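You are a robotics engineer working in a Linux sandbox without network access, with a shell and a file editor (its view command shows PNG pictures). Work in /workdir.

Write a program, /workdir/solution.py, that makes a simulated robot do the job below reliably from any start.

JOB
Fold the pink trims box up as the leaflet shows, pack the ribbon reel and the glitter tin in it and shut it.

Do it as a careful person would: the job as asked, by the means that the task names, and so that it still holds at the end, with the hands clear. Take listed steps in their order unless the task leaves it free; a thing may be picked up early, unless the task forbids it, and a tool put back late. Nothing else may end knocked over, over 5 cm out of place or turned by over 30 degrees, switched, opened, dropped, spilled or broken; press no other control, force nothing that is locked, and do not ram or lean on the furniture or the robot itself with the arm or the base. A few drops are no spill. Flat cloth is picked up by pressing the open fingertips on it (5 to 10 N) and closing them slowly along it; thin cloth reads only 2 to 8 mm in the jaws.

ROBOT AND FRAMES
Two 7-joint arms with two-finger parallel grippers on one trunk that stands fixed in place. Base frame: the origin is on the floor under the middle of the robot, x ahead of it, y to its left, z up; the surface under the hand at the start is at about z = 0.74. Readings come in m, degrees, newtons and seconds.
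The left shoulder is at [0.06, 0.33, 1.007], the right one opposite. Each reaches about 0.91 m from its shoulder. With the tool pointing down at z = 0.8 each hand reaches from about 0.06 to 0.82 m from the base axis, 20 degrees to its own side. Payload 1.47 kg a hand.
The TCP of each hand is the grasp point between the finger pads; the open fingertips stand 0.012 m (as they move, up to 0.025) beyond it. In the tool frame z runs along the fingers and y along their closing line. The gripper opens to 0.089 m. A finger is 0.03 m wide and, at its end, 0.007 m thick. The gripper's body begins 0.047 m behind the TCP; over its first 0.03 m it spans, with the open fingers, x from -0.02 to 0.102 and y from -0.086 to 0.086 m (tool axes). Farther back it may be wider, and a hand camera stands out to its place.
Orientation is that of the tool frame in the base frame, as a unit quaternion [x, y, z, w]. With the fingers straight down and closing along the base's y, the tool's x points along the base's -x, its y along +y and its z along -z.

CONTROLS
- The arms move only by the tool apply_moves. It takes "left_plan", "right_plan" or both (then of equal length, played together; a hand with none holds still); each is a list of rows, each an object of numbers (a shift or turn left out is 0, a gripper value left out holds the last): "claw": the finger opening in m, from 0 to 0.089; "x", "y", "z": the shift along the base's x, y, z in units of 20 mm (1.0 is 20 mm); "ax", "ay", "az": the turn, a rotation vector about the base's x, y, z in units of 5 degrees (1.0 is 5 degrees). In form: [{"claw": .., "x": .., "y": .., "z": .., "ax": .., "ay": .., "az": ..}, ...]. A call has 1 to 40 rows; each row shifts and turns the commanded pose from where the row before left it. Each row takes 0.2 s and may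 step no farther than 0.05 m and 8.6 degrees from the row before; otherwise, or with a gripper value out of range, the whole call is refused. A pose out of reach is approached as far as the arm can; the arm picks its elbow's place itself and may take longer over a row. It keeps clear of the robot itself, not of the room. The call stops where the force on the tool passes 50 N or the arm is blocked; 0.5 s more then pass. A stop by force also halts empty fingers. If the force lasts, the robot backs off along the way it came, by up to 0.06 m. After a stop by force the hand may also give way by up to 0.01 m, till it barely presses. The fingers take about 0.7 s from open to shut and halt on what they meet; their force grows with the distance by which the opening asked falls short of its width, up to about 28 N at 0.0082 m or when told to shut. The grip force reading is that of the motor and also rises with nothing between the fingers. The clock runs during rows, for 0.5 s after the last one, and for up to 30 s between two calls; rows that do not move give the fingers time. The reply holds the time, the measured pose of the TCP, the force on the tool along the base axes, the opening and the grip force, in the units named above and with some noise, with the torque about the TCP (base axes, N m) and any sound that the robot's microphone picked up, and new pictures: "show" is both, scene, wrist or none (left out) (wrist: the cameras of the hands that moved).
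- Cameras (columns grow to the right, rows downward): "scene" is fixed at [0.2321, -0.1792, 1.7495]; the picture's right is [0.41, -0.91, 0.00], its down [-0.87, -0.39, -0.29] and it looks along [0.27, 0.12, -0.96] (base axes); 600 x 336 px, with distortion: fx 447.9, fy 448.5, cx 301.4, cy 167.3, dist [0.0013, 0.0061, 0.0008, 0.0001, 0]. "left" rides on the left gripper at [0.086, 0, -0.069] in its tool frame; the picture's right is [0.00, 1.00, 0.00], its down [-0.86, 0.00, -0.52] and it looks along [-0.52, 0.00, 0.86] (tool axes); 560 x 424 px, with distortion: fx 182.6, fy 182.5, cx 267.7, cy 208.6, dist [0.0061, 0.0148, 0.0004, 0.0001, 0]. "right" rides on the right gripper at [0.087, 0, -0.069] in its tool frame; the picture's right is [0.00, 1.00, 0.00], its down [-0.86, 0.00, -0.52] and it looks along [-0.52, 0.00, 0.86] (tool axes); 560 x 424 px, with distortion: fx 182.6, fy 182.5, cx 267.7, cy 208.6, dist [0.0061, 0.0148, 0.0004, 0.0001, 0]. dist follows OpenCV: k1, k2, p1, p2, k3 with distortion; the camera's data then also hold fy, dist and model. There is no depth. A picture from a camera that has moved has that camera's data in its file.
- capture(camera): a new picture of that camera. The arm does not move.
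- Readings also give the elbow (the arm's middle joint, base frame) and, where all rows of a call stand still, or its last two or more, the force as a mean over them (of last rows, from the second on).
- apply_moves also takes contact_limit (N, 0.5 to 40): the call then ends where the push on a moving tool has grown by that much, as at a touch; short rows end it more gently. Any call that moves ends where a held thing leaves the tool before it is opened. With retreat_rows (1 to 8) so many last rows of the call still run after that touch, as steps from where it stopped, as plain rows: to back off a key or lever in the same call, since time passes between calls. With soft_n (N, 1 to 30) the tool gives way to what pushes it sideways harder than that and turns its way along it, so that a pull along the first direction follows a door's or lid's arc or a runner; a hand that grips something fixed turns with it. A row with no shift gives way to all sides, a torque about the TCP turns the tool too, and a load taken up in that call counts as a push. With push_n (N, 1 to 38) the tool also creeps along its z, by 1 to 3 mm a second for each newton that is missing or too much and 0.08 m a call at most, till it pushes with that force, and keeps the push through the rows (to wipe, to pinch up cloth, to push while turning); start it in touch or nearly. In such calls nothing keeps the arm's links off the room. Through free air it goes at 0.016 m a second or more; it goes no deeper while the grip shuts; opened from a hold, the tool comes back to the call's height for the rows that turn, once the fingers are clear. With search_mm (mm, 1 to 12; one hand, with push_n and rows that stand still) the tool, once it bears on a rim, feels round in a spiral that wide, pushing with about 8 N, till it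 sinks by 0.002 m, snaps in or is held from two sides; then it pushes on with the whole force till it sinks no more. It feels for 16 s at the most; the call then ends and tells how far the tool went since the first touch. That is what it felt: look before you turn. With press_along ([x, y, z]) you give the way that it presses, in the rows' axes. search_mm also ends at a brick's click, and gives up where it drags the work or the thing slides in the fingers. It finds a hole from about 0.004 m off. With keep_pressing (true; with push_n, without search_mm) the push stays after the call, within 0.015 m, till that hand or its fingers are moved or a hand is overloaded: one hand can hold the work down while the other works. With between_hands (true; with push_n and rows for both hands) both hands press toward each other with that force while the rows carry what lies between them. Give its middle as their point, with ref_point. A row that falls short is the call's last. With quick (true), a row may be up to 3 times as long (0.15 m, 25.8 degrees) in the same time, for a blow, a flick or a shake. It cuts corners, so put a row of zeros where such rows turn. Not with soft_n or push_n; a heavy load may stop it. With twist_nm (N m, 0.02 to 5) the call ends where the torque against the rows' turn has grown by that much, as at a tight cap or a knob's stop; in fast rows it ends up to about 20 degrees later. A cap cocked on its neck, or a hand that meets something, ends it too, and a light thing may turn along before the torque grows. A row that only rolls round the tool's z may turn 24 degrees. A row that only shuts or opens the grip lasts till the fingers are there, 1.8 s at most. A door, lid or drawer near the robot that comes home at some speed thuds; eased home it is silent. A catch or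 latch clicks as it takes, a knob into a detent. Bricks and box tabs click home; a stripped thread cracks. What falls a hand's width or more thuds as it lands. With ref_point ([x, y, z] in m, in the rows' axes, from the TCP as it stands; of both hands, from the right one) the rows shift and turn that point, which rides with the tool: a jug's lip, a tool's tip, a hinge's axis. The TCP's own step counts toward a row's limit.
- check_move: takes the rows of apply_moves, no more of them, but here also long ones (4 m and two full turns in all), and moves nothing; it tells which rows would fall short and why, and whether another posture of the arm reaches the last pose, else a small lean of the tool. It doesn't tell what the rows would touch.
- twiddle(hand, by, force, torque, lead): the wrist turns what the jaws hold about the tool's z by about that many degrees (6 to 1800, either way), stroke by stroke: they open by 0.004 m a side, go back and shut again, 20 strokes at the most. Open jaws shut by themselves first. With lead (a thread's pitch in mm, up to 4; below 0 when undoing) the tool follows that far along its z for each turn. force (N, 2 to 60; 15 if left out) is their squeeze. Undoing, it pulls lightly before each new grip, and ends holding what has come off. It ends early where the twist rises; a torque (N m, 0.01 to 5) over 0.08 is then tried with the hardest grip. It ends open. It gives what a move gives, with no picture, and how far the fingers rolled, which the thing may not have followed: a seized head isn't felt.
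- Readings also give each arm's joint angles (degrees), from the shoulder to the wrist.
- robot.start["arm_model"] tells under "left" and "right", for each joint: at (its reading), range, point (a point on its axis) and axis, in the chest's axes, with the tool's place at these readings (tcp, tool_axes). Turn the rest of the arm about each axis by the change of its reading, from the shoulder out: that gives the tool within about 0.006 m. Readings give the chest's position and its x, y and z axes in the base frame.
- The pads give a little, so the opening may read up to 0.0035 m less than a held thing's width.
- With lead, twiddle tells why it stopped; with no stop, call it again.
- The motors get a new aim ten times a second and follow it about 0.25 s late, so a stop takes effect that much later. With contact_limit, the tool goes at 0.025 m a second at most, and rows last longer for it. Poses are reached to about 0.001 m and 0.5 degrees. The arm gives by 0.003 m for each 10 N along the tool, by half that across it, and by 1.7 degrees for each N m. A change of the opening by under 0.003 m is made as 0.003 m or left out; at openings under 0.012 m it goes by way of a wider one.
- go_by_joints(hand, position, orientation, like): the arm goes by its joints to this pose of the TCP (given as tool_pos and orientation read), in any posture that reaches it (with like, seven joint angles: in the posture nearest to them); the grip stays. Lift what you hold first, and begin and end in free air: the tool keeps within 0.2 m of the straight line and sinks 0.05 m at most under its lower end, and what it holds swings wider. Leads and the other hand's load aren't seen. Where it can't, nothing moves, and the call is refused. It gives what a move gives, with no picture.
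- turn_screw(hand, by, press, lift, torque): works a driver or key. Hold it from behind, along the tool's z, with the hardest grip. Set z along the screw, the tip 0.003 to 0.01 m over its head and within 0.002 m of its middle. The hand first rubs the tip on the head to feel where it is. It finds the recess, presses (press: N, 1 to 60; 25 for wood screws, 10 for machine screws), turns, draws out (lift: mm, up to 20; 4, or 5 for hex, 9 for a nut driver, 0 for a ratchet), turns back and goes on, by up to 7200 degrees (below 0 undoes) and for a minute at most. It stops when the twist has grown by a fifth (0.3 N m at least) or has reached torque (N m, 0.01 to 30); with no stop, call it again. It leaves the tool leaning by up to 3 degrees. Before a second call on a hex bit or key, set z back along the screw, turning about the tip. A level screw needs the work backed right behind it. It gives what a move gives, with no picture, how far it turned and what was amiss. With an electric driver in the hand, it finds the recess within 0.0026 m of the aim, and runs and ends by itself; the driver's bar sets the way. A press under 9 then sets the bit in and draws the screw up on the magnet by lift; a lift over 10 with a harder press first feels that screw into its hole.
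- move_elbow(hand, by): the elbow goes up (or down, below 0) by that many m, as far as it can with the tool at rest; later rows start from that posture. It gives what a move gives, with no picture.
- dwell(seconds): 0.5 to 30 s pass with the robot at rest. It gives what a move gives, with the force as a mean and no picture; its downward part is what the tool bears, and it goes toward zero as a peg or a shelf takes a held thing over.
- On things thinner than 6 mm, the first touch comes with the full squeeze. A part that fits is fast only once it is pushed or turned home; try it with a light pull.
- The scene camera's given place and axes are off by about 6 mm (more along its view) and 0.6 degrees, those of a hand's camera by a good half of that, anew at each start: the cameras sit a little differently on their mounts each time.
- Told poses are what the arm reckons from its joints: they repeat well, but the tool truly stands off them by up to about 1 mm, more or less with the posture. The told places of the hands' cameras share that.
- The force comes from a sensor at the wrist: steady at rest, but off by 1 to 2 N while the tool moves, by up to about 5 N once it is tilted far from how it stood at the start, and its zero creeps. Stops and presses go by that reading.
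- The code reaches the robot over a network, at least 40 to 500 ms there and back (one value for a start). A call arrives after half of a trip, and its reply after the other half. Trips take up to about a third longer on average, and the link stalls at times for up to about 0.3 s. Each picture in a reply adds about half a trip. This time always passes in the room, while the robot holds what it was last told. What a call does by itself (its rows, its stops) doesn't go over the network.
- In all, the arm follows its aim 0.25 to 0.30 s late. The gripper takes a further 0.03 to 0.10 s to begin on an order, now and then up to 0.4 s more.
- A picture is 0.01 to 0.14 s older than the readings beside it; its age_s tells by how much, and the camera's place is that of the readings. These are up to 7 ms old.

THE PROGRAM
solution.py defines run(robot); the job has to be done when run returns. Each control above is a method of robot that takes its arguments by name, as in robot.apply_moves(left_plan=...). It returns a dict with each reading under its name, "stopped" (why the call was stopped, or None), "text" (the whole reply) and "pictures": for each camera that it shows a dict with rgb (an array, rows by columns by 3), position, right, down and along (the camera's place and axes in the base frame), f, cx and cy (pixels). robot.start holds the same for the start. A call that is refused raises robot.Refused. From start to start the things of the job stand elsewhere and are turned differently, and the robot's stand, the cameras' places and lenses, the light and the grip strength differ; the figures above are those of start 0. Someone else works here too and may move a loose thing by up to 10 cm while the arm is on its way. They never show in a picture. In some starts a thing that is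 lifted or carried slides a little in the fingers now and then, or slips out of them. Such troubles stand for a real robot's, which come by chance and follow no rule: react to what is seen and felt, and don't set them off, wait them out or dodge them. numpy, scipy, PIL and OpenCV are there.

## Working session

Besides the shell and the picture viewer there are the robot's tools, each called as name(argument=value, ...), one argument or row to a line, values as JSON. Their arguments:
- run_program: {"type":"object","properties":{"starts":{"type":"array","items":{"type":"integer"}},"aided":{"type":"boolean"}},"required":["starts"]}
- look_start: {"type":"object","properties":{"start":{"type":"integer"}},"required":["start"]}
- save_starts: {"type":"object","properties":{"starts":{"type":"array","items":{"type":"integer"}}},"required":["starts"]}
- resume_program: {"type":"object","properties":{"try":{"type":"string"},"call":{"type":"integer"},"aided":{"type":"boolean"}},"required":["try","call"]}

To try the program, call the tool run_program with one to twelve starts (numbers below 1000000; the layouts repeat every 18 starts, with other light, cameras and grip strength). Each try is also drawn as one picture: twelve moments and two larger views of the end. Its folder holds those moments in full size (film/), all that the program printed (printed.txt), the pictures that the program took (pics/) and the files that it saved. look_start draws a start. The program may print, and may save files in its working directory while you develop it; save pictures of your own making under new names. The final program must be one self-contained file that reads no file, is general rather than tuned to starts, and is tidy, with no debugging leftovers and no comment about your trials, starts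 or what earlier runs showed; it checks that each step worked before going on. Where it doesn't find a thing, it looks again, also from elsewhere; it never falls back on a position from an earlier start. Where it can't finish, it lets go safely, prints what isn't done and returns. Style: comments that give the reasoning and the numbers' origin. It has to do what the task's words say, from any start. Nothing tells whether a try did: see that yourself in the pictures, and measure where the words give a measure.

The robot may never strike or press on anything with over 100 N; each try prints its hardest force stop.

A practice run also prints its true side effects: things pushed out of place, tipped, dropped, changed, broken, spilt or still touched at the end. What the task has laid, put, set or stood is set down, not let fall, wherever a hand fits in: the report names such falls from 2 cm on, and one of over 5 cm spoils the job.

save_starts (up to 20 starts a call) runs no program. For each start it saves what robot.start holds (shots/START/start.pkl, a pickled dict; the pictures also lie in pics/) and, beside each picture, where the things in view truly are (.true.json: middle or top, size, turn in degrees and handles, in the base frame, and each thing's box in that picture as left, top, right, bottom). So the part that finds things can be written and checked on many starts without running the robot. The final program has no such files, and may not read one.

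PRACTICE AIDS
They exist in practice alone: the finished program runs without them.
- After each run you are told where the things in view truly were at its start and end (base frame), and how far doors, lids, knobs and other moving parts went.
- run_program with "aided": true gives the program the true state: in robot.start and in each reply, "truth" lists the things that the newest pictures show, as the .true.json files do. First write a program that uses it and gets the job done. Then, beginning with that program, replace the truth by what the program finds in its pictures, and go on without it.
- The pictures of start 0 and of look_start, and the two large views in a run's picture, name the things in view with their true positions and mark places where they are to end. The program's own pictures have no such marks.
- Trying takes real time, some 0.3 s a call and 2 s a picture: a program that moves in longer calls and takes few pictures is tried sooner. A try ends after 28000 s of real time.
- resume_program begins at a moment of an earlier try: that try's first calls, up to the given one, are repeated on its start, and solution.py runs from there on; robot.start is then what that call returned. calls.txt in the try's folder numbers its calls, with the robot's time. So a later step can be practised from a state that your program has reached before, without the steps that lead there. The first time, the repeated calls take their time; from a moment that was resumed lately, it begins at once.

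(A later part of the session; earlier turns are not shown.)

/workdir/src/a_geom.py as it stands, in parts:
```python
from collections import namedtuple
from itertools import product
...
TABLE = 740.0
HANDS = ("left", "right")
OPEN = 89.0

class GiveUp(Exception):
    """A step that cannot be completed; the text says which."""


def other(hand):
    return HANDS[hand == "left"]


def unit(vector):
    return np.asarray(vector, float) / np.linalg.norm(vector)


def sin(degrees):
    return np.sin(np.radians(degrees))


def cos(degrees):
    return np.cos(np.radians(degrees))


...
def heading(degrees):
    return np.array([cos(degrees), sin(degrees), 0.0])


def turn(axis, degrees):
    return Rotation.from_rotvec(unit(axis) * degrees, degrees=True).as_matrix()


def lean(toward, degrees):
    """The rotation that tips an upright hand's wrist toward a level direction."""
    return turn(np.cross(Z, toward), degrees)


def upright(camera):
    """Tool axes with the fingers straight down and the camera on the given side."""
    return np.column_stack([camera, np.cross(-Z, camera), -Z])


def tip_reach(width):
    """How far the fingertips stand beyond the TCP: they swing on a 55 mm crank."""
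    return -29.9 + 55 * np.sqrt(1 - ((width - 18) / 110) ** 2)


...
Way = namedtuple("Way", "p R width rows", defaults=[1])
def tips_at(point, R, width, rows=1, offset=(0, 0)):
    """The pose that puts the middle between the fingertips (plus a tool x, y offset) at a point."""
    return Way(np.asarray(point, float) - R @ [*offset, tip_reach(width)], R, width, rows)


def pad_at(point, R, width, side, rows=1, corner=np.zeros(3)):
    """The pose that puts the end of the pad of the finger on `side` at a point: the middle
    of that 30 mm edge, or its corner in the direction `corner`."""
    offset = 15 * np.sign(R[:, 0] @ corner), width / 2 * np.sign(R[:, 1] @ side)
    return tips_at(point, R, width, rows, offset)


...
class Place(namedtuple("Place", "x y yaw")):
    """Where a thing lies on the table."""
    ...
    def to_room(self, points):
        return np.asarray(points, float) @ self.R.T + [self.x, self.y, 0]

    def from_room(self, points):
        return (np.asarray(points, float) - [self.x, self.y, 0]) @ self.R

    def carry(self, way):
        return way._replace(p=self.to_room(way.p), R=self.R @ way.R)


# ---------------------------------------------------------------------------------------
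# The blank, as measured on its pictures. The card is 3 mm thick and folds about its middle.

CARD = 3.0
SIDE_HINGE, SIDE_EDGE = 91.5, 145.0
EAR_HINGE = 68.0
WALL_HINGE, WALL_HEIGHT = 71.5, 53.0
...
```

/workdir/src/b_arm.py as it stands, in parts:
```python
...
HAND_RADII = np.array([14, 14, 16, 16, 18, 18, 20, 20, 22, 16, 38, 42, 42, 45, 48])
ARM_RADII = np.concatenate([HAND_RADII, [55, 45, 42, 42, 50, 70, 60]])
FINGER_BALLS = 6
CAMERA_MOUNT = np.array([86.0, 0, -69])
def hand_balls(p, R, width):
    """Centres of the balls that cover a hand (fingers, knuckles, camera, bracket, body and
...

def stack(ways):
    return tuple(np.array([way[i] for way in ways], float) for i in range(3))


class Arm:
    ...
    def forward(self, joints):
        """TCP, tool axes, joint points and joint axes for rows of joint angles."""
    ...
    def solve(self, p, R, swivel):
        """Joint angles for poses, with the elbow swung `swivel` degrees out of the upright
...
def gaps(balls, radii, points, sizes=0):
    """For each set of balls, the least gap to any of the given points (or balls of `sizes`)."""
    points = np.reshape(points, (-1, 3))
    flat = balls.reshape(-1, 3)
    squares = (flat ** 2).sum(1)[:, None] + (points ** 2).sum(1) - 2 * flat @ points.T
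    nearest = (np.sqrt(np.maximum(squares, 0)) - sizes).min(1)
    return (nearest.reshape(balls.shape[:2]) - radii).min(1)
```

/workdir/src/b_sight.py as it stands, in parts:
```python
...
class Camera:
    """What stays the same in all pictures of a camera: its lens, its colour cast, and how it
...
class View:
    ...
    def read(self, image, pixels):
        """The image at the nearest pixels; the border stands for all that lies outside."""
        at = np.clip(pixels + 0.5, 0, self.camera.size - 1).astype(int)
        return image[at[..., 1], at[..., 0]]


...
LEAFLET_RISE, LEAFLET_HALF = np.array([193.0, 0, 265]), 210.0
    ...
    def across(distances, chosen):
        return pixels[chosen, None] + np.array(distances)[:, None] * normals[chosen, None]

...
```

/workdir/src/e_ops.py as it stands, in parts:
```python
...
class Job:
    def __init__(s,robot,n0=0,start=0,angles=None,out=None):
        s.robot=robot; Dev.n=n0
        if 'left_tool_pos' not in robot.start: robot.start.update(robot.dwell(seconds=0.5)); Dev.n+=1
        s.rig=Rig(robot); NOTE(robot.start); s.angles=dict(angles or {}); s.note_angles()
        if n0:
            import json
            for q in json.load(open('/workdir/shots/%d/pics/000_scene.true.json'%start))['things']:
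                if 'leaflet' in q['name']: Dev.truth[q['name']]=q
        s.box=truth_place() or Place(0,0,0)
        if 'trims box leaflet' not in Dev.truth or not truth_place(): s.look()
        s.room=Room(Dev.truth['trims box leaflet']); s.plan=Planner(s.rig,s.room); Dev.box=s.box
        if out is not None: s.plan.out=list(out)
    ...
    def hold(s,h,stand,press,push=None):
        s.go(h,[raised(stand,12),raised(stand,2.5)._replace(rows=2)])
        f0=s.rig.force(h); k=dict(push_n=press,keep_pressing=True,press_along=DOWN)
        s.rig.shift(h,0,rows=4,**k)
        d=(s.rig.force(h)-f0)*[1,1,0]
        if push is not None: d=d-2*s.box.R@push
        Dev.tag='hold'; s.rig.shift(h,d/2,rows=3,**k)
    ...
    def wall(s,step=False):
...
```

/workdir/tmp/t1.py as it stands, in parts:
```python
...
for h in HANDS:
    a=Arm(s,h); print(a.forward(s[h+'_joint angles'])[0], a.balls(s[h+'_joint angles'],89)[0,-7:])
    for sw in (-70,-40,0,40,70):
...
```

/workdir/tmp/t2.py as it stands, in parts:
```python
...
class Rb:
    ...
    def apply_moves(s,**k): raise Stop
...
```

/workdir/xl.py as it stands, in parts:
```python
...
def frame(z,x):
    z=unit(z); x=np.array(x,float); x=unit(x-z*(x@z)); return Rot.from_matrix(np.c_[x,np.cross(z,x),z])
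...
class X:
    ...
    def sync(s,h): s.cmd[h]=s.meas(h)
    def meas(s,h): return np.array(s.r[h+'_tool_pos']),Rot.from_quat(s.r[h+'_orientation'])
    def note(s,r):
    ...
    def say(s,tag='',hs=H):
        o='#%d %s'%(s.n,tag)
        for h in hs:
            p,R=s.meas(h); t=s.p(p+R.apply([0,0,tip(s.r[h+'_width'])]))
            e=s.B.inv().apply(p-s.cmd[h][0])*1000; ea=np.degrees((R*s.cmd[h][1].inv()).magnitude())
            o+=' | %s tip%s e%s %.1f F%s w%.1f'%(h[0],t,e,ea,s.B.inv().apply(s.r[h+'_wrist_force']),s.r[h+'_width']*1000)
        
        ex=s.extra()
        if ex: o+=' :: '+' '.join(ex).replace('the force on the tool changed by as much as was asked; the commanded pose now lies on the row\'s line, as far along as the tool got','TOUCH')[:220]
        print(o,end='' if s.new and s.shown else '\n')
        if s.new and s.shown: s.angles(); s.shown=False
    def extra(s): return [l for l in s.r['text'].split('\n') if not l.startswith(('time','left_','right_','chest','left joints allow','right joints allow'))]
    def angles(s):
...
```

```bash
cd /workdir && cp -r src old/src_v2 && mv src/e_ops.py old/e_ops_v2.py && cat > src/c_rig.py <<'E'
from b_sight import *

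# ---------------------------------------------------------------------------------------
# Moving the hands.

ROW_KEYS = ("x", "y", "z", "ax", "ay", "az")
SHIFT_UNIT, TURN_UNIT = 20.0, 5.0


class Rig:
    """The robot in room coordinates, with a record of the poses last asked of it."""

    def __init__(self, robot):
        self.robot = robot
        self.reading = robot.start
        self.arms = {hand: Arm(robot.start, hand) for hand in HANDS}
        self.aim = {hand: self.pose(hand) for hand in HANDS}
        self.cameras = {}
        self.clicks = 0

    def pose(self, hand):
        p = np.array(self.reading[hand + "_tool_pos"]) * 1000 - TABLE * Z
        R = Rotation.from_quat(self.reading[hand + "_orientation"]).as_matrix()
        return Way(p, R, float(np.clip(self.reading[hand + "_width"] * 1000, 0, OPEN)))

    def force(self, hand):
        return np.array(self.reading[hand + "_wrist_force"])

    def joints(self, hand):
        return np.array(self.reading[hand + "_joint angles"])

    def note(self, reading):
        self.reading = reading
        self.clicks += sum(line.count("click") for line in reading["text"].splitlines() if "heard" in line)

    def view(self, name, picture=None):
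        picture = picture or self.robot.capture(camera=name)["pictures"][name]
        if name not in self.cameras:
            self.cameras[name] = Camera(name, picture)
        balls = [np.column_stack([self.arms[hand].balls(self.joints(hand), self.pose(hand).width)[0], ARM_RADII])
                 for hand in HANDS]
        return View(self.cameras[name], picture, np.vstack(balls))

    def rows(self, hand, ways, step, swing):
        """Rows through the poses, each with the number of the pose it leads to. The robot keeps
        two decimals, so the rows are rounded here and what is lost is carried on to the next."""
        p, R, width = self.aim[hand][:3]
        rows = []
        for number, way in enumerate(ways):
            p0, R0 = p, R
            spin = Rotation.from_matrix(way.R @ R0.T).as_rotvec(degrees=True)
            count = int(max(way.rows, np.ceil(np.linalg.norm(way.p - p0) / step),
                            np.ceil(np.linalg.norm(spin) / swing)))
            for part in np.arange(1, count + 1) / count:
                goal = Rotation.from_rotvec(spin * part, degrees=True) * Rotation.from_matrix(R0 @ R.T)
                shift = np.round((p0 + (way.p - p0) * part - p) / SHIFT_UNIT, 2)
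                twist = np.round(goal.as_rotvec(degrees=True) / TURN_UNIT, 2)
                p = p + shift * SHIFT_UNIT
                R = Rotation.from_rotvec(twist * TURN_UNIT, degrees=True).as_matrix() @ R
                row = dict(zip(ROW_KEYS, map(float, [*shift, *twist])))
                if abs(way.width - width) > 0.6:
                    row["claw"] = round(float(np.clip(way.width, 0, OPEN)) / 1000, 4)
                rows.append((row, number))
            width = way.width
        return rows, Way(p, R, width)

    def move(self, hand, ways, step=35, swing=8, holding=False, **options):
        """Take a hand through poses. Tells whether a touch that was asked for ended the move;
        any other stop is a Miss."""
        for _ in range(6):
            rows, end = self.rows(hand, ways, step, swing)
            for first in range(0, len(rows), 40):
                plan = [row for row, _ in rows[first:first + 40]]
                self.note(self.robot.apply_moves(**{hand + "_plan": plan}, **options))
                LOG(self, hand, end, options)  #DEV
                text = self.reading["text"]
                if self.reading["stopped"] or "out of reach" in text:
                    break
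            else:
                # A hand that presses finds its own depth.
                self.aim[hand] = self.pose(hand)._replace(width=end.width) if "push_n" in options else end
                return False
            self.aim[hand] = self.pose(hand)
            if "as much as was asked" in text:
                self.aim[hand] = self.aim[hand]._replace(width=end.width)
                return True
            # Card that pries at empty fingers passes for a held thing that is lost again.
            row = re.search(r"stopped in row (\d+)", text)
            if holding or "left the tool" not in text or not row:
                break
            ways = ways[rows[min(first + int(row[1]), len(rows)) - 1][1]:]
        raise Miss(f"the {hand} hand was stopped: {self.reading['stopped'] or 'out of reach'}")

    def shift(self, hand, by, width=None, rows=1, **options):
        aim = self.aim[hand]
        return self.move(hand, [Way(aim.p + by, aim.R, aim.width if width is None else width, rows)], **options)

    def jump(self, hand, way, joints):
        """Go to a pose by the joints, in the given posture."""
        try:
            self.note(self.robot.go_by_joints(
                hand=hand, position=[float(v) for v in (way.p + TABLE * Z) / 1000],
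                orientation=[float(v) for v in Rotation.from_matrix(way.R).as_quat()],
                like=[float(v) for v in joints]))
        except self.robot.Refused as refusal:
            raise Miss(f"the {hand} arm found no way: {refusal}") from None
        LOG(self, hand, way, {'like': joints})  #DEV
        if self.reading["stopped"]:
            self.aim[hand] = self.pose(hand)
            raise Miss(f"the {hand} arm was stopped: {self.reading['stopped']}")
        self.aim[hand] = way._replace(width=self.aim[hand].width)

    def wait(self, seconds):
        for part in np.diff(np.append(np.arange(0, seconds, 30), seconds)):
            self.note(self.robot.dwell(seconds=float(part)))

#DEV
class Dev:
    n=0; job=None; loud=False; tag=''; truth={}; new={}; file=None
np.set_printoptions(precision=1,suppress=True,linewidth=200)
def SAY(*a):
    if Dev.file is None: Dev.file=open('dev.txt','w',buffering=1)
    print('#%d'%Dev.n,*a,file=Dev.file)
def ANGLES(T=None):
    T=Dev.new if T is None else T
    ab=lambda n:''.join(w[0] for w in n.split()).upper() if ' ' in n else n
    b=T.get('')
    return ' '.join('%s=%.0f'%(ab(n),q['now']) for n,q in sorted(T.items()) if abs(q.get('now',0))>0.9)+(' tilt%d'%b['tilt'] if b and b.get('tilt') else '')
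def LOG(rig,hand,end,options):
    r=rig.reading
    ex=[l for l in r['text'].split('\n') if not l.startswith(('time','left_','right_','chest','left joints allow','right joints allow','stops so far'))]
    w=rig.pose(hand); B=Dev.job.box if Dev.job and Dev.job.box else Place(0,0,0)
    o='  %s tip%s e%s F%s w%.0f'%(hand[0],B.from_room(w.p+w.R[:,2]*tip_reach(w.width)),(w.p-end.p)@B.R,rig.force(hand)@B.R,w.width)
    if 'like' in options:
        d=np.abs(options['like']-rig.joints(hand)).max()
        o='  %s jump %s'%(hand[0],rig.joints(hand).round().astype(int))+(' LIKE %s'%np.round(options['like']).astype(int) if d>25 else '')
    if 'show' in options: o+=' '+ANGLES()
    if ex: o+=' :: '+' '.join(ex).replace('the force on the tool changed by as much as was asked; the commanded pose now lies on the row\'s line, as far along as the tool got','TOUCH')[:200]
    SAY(o)
E
python - <<'E'
s=open('/workdir/src/a_geom.py').read()
s=s.replace("from collections import namedtuple","import re\nfrom collections import namedtuple")
s=s.replace('''class GiveUp(Exception):''','''class Miss(Exception):
    """An attempt that went wrong and can be made again."""


class GiveUp(Exception):''')
open('/workdir/src/a_geom.py','w').write(s)
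E
cat > src/d_plan.py <<'E'
from c_rig import *

# ---------------------------------------------------------------------------------------
# Choosing hands and postures, and getting there.

SWIVELS = (0, -35, 35, -65, 65)
# Where each hand waits: on its own side, above everything but the leaflet.
PARKS = {"left": (300, 350, 230), "right": (240, -560, 230)}
GOOD = 35.0  # so many degrees or mm to spare are as good as any more


class Room:
    """What stands in the way: the leaflet, and upright blocks (place, half sizes, height)."""

    def __init__(self):
        self.leaflet = None
        self.blocks = {"mast": (Place(-95, 0, 0), (35, 35), 1500),
                       "left pedestal": (Place(60, 330, 0), (60, 60), 250),
                       "right pedestal": (Place(60, -330, 0), (60, 60), 250)}

    def gaps(self, points):
        """How far each point is from the nearest of them."""
        gap = np.inf
        for place, half, height in self.blocks.values():
            beyond = np.abs(place.from_room(points)) - [*half, height]
            gap = np.minimum(gap, np.linalg.norm(np.maximum(beyond, 0), axis=-1) + np.minimum(beyond.max(-1), 0))
        if self.leaflet:
            # The sheet leans back on a stand, so all behind it counts as solid.
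            local = self.leaflet.from_room(points)
            before = local @ unit(np.cross(LEAFLET_RISE, V))
            gap = np.minimum(gap, np.maximum.reduce(
                [before, np.abs(local[..., 1]) - LEAFLET_HALF, local[..., 2] - LEAFLET_RISE[2]]))
        return gap


# One way of doing a thing: poses in the box frame, what the doer needs to know of it, and a
# handicap in degrees or mm to spare.
Option = namedtuple("Option", "ways detail handicap", defaults=[None, 0.0])
Choice = namedtuple("Choice", "hand option joints")


class Planner:
    def __init__(self, rig, room):
        self.rig, self.room = rig, room
        self.out = list(HANDS)
        self.parks = {}
        for hand in HANDS:
            way = tips_at(PARKS[hand], upright(U), OPEN)
            self.parks[hand] = way, rig.arms[hand].solve(way.p, way.R, 0)[0][0]

    def postures(self, hand, box, options, swivels):
        """All options that a hand can follow with one of the swivels, coming from its waiting
        place: their numbers, first joint angles, what they have to spare, handicaps and balls."""
        arm = self.rig.arms[hand]
        numbers = np.tile(np.arange(len(options)), len(swivels))
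        swivels = np.repeat(swivels, len(options))
        p, R, width = (np.array([[way[i] for way in option.ways] for option in options])[numbers]
                       for i in range(3))
        joints, ease = arm.solve(box.to_room(p), box.R @ R, np.repeat(swivels, width.shape[1]))
        joints, ease = joints.reshape(*width.shape, 7), ease.reshape(width.shape).min(1)
        # Neighbouring poses must not lie on the two sides of a joint's dead zone.
        fit = (ease > 0) & (np.abs(np.diff(joints, axis=1)).max((1, 2), initial=0) < 120)
        numbers, swivels, width, joints, ease = (values[fit] for values in (numbers, swivels, width, joints, ease))

        parts = np.linspace(0.3, 0.85, 4)[:, None]
        path = np.concatenate([self.parks[hand][1] * (1 - parts) + joints[:, :1] * parts, joints], 1)
        balls = arm.balls(path, np.pad(width, [(0, 0), (4, 0)], "edge").ravel())
        waiting = self.rig.arms[other(hand)].balls(self.parks[other(hand)][1], OPEN)
        room = np.minimum.reduce([(self.room.gaps(balls) - ARM_RADII).min(1),
                                  (balls[..., 2] - ARM_RADII)[:, FINGER_BALLS:].min(1),
                                  gaps(balls, ARM_RADII, waiting, ARM_RADII)])
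        # The balls are a little larger than the robot, so a gap of nothing still has some to spare.
        spare = np.minimum(np.minimum(GOOD, ease), 2 * room.reshape(path.shape[:2]).min(1) + 15)
        handicaps = np.array([option.handicap for option in options])[numbers] + 0.08 * np.abs(swivels)
        return numbers, joints[:, 0], spare, handicaps, balls.reshape(*path.shape[:2], len(ARM_RADII), 3)

    def choose(self, box, works, holds=None, pairing=None, hands=HANDS):
        """Pick a working hand and one of `works`, and for the other hand one of `holds`, so that
        both have the most to spare. `pairing(work)` gives a further handicap for each hold."""
        best, result = -np.inf, None
        for hand in hands:
            numbers, joints, spare, handicaps, balls = self.postures(hand, box, works, SWIVELS)
            holding = None
            for i in np.argsort(handicaps - spare)[:16]:
                if spare[i] - handicaps[i] <= best or spare[i] <= 0:
                    continue
                work = Choice(hand, works[numbers[i]], joints[i])
                if holds is None:
                    best, result = spare[i] - handicaps[i], (work, None)
                    continue
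                holding = holding or self.postures(other(hand), box, holds, SWIVELS[:3])
                hold_numbers, hold_joints, hold_spare, hold_handicaps, hold_balls = holding
                apart = gaps(hold_balls[:, -1], ARM_RADII, balls[i], np.tile(ARM_RADII, len(balls[i])))
                least = np.minimum(np.minimum(hold_spare, spare[i]), 1.5 * apart)
                scores = np.where(least > 0, least - handicaps[i] - hold_handicaps, -np.inf)
                if pairing:
                    scores -= pairing(work.option)[hold_numbers]
                if scores.max(initial=-np.inf) > best:
                    top = scores.argmax()
                    best, result = scores[top], (work, Choice(other(hand), holds[hold_numbers[top]], hold_joints[top]))
                    self.least = least[top]  #DEV
        self.score = best  #DEV
        if result is None:
            raise Miss("no posture of the arms reaches there")
        return result

    def rise(self, hand, height):
        """Lift a hand straight up until all of it is so high."""
        short = height - underside(self.rig.pose(hand))
        if short > 10:
            self.rig.shift(hand, short * Z)

    def travel(self, hand, way, joints):
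        """Go by the joints; if the robot finds no way, go in two halves."""
        try:
            self.rig.jump(hand, way, joints)
        except Miss:
            if self.rig.reading["stopped"]:
                raise
            middle = (self.rig.joints(hand) + joints) / 2
            p, R, *_ = self.rig.arms[hand].forward(middle)
            self.rig.jump(hand, Way(p[0] + 40 * Z, R[0], way.width), middle)
            self.rig.jump(hand, way, joints)

    def withdraw(self, height, keep=None):
        """Send the hands back to their waiting places, the last to come going first."""
        for hand in [hand for hand in self.out[::-1] if hand != keep]:
            self.rise(hand, height)
            self.travel(hand, *self.parks[hand])
            self.out.remove(hand)

    def enter(self, box, choice):
        """Bring a hand from its waiting place to the first pose of its option."""
        way = box.carry(choice.option.ways[0])
        if abs(way.width - self.rig.aim[choice.hand].width) > 0.6:
            self.rig.shift(choice.hand, 0, way.width)
        self.out.append(choice.hand)
        self.travel(choice.hand, way, choice.joints)
E
python - <<'E'
s=open('/workdir/src/b_arm.py').read()
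s=s.replace('''def stack(ways):
    return tuple(np.array([way[i] for way in ways], float) for i in range(3))
''','''def underside(way):
    """The height of a hand's lowest part."""
    return (hand_balls(*way[:3])[0, :, 2] - HAND_RADII).min()
''')
s=s.replace("    nearest = (np.sqrt(np.maximum(squares, 0)) - sizes).min(1)\n    return (nearest.reshape(balls.shape[:2]) - radii).min(1)","    nearest = (np.sqrt(np.maximum(squares, 0)) - sizes).min(1, initial=1000)\n    return (nearest.reshape(balls.shape[:2]) - radii).min(1)")
open('/workdir/src/b_arm.py','w').write(s)
E
cat > src/e_moves.py <<'E'
from d_plan import *

# ---------------------------------------------------------------------------------------
# The hands' paths, in the box frame. An open finger folds inward under a push on its back
# or its end, so card is pushed either with a pad or with both fingers shut together.


class Edge(namedtuple("Edge", "hinge out length along camera")):
    """A free edge, `length` out from its crease, as one finger of an open hand lifts it.
    `along` is the way of that finger's rear corner, `camera` the side of the hand's camera."""

    def scooping(self, depth, z, tilt, roll, yaw, rows):
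        """The pad's front corner, `depth` in from the edge and z above the table."""
        sense = np.cross(self.out, self.along) @ Z
        R = turn(Z, yaw * sense) @ lean(self.out, tilt) @ lean(self.along, roll) @ upright(self.camera)
        corner = self.hinge + (self.length - depth) * self.out - 15 * self.along + z * Z
        return pad_at(corner, R, OPEN, self.out, rows, -self.along)

    def beside(self, depth, z):
        """One corner of the pad stands on the table, facing the edge."""
        return self.scooping(depth, z, 10, -3, -5, 3)

    def under(self, depth, z):
        """Card that lies flat offers no gap. But pressed against the edge, the front corner
        lifts it by friction as the finger rolls; the rear corner stays on the table, is then
        turned in under the lifted edge, and takes it on its leaning pad."""
        roll = 14
        return [self.scooping(depth, z + 30 * sin(roll), 13, roll, -5, 3),
                self.scooping(depth + 1, z + 1.3 + 30 * sin(roll), 22, roll, 3, 2),
                self.scooping(depth + 2.5, z + 4 + 30 * sin(roll / 2), 25, roll / 2, 2, 2)]

    def point(self, angle, radius):
        """A point on the panel's outer face when it stands at an angle."""
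        return (self.hinge + self.out * (radius * cos(angle) + CARD / 2 * sin(angle))
                + Z * (CARD / 2 + radius * sin(angle) - CARD / 2 * cos(angle)))

    def carrying(self, angle, rows=1):
        """The pad leans 25 degrees under the edge, with its end a little below it, and keeps
        3 mm of push in hand for the give of the arm."""
        slope = max(angle, 65)
        inset = min(1, 0.3 + angle / 45) * (6 + 0.06 * self.length)
        end = self.point(angle, self.length) - inset * (cos(slope) * self.out + sin(slope) * Z) - 3 * self.out
        return pad_at(end, lean(self.out, 25) @ upright(self.camera), OPEN, self.out, rows)

    def arc(self, first, last):
        """From the first angle to the last: in steps of 8 mm while the edge is low, then longer."""
        angles = [first]
        while angles[-1] < last:
            step = np.degrees(8 / self.length) if len(angles) < 5 else min(12, np.degrees(28 / self.length))
            angles.append(min(last, angles[-1] + step))
        return [self.carrying(angle) for angle in angles]

    def pressing(self, angle, tilt=10, rows=2):
        """The shut fingers on the outer face, 9 mm from the edge."""
        return tips_at(self.point(angle, self.length - 9), lean(self.out, tilt) @ upright(self.camera), 0, rows)


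def ear_way(side, end, camera, angle, rows=2):
    """Shut fingers, upright, against an ear that is folded in by an angle, 38 mm from its crease."""
    along = end * V * cos(angle) - side * U * sin(angle)
    normal = side * U * cos(angle) + end * V * sin(angle)
    R = upright(camera)
    # The two fingers together are 30 by 22 mm across.
    clear = CARD / 2 + np.abs(normal @ R[:, :2]) @ [15, 11]
    return tips_at([side * SIDE_HINGE, end * EAR_HINGE, 22] + 38 * along + clear * normal, R, 0, rows)


def roll_ways(u, camera, wall):
    """Shut fingers push the front wall upright from the angle `wall`, then take the inner wall
    over and down, 40 mm from its crease: with their leading edge until it is level, and with
    the trailing one from there."""
    def tips(v, z, tilt, edge):
        R = lean(-V, tilt) @ upright(camera)
        return tips_at([u, v, z], R, 0, 2, (15 * edge * np.sign(R[1, 0]), 0))

    def inner(angle):
        # The 7 mm of the wall's top take the first 80% of the bend.
        top = min(90, 0.8 * angle)
        return (-WALL_HINGE + 7.2 * sin(top) + 40 * sin(angle) - CARD / 2 * cos(angle),
                54.3 + 7.2 * cos(top) + 40 * cos(angle) + CARD / 2 * sin(angle))

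    ways = [tips(-WALL_HINGE - 111 * cos(wall) - 12, 111 * sin(wall) - 16, 20, 1)]
    ways += [tips(-WALL_HINGE - 98 * cos(angle) - CARD / 2, 98 * sin(angle) - 3, tilt, 1)
             for angle, tilt in ((max(60, wall), 20), (75, 20), (90, 10))]
    ways += [tips(*inner(25), 5, 1), tips(*inner(50), 5, 1), tips(-15, 76, 0, 1)]
    return ways + [tips(*inner(angle), tilt, -1) for angle, tilt in (
        (90, 0), (105, 0), (120, 0), (135, -3), (150, -6), (165, -8), (180, -8))]


def on_lid(angle, radius, depth=-CARD / 2):
    """A point `radius` from the lid's crease and `depth` under it, with the back wall upright."""
    return np.array([0, WALL_HINGE - radius * sin(angle) - depth * cos(angle),
                     54.8 + radius * cos(angle) - depth * sin(angle)])


def lid_way(camera, angle, radius, tilt, width=OPEN, rows=2):
    """The rear finger's pad on the outside of the lid, the hand leaning to the front."""
    return pad_at(on_lid(angle, radius), lean(-V, tilt) @ upright(camera), width, V, rows)


def tuck_way(camera, angle):
    """One pad on the lid and the other on its flap: the flap is bent in to 108 degrees, so
    that it passes inside the front wall."""
    lid, flap = on_lid(angle, 102), on_lid(angle, 134.5 + 26 * cos(108), 26 * sin(108))
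    span = lid - flap
    return lid_way(camera, angle, 102, np.degrees(np.arctan2(span[2], span[1])), np.linalg.norm(span))


def pressing_poses(points):
    """Poses of a shut hand whose fingertips rest on the given points, leaning every way."""
    for point, tilt, toward, camera in product(points, (20, 32, 44), range(0, 360, 30), range(0, 360, 45)):
        R = lean(heading(toward), tilt) @ upright(heading(camera))
        # The two shut fingertips make a face of 30 by 10 mm, which touches with its lowest corner.
        low = R @ [-15 * np.sign(R[2, 0].round(3)), -5 * np.sign(R[2, 1].round(3)), 0]
        yield tips_at(point - low, R, 0), point, tilt


def view_way(target, side, tilt, height):
    """A hand's camera above a target, to the given side of it. The fingers hide what lies more
    than 40 degrees ahead of straight down and the picture ends 18 degrees behind, so the target
    is put 15 degrees ahead."""
    R = lean(side, tilt) @ upright(side)
    eye = target + height * Z + side * height * np.tan(np.radians(15 + tilt))
    return Way(eye - R @ CAMERA_MOUNT, R, OPEN)
E
```

```text
(no output)
```

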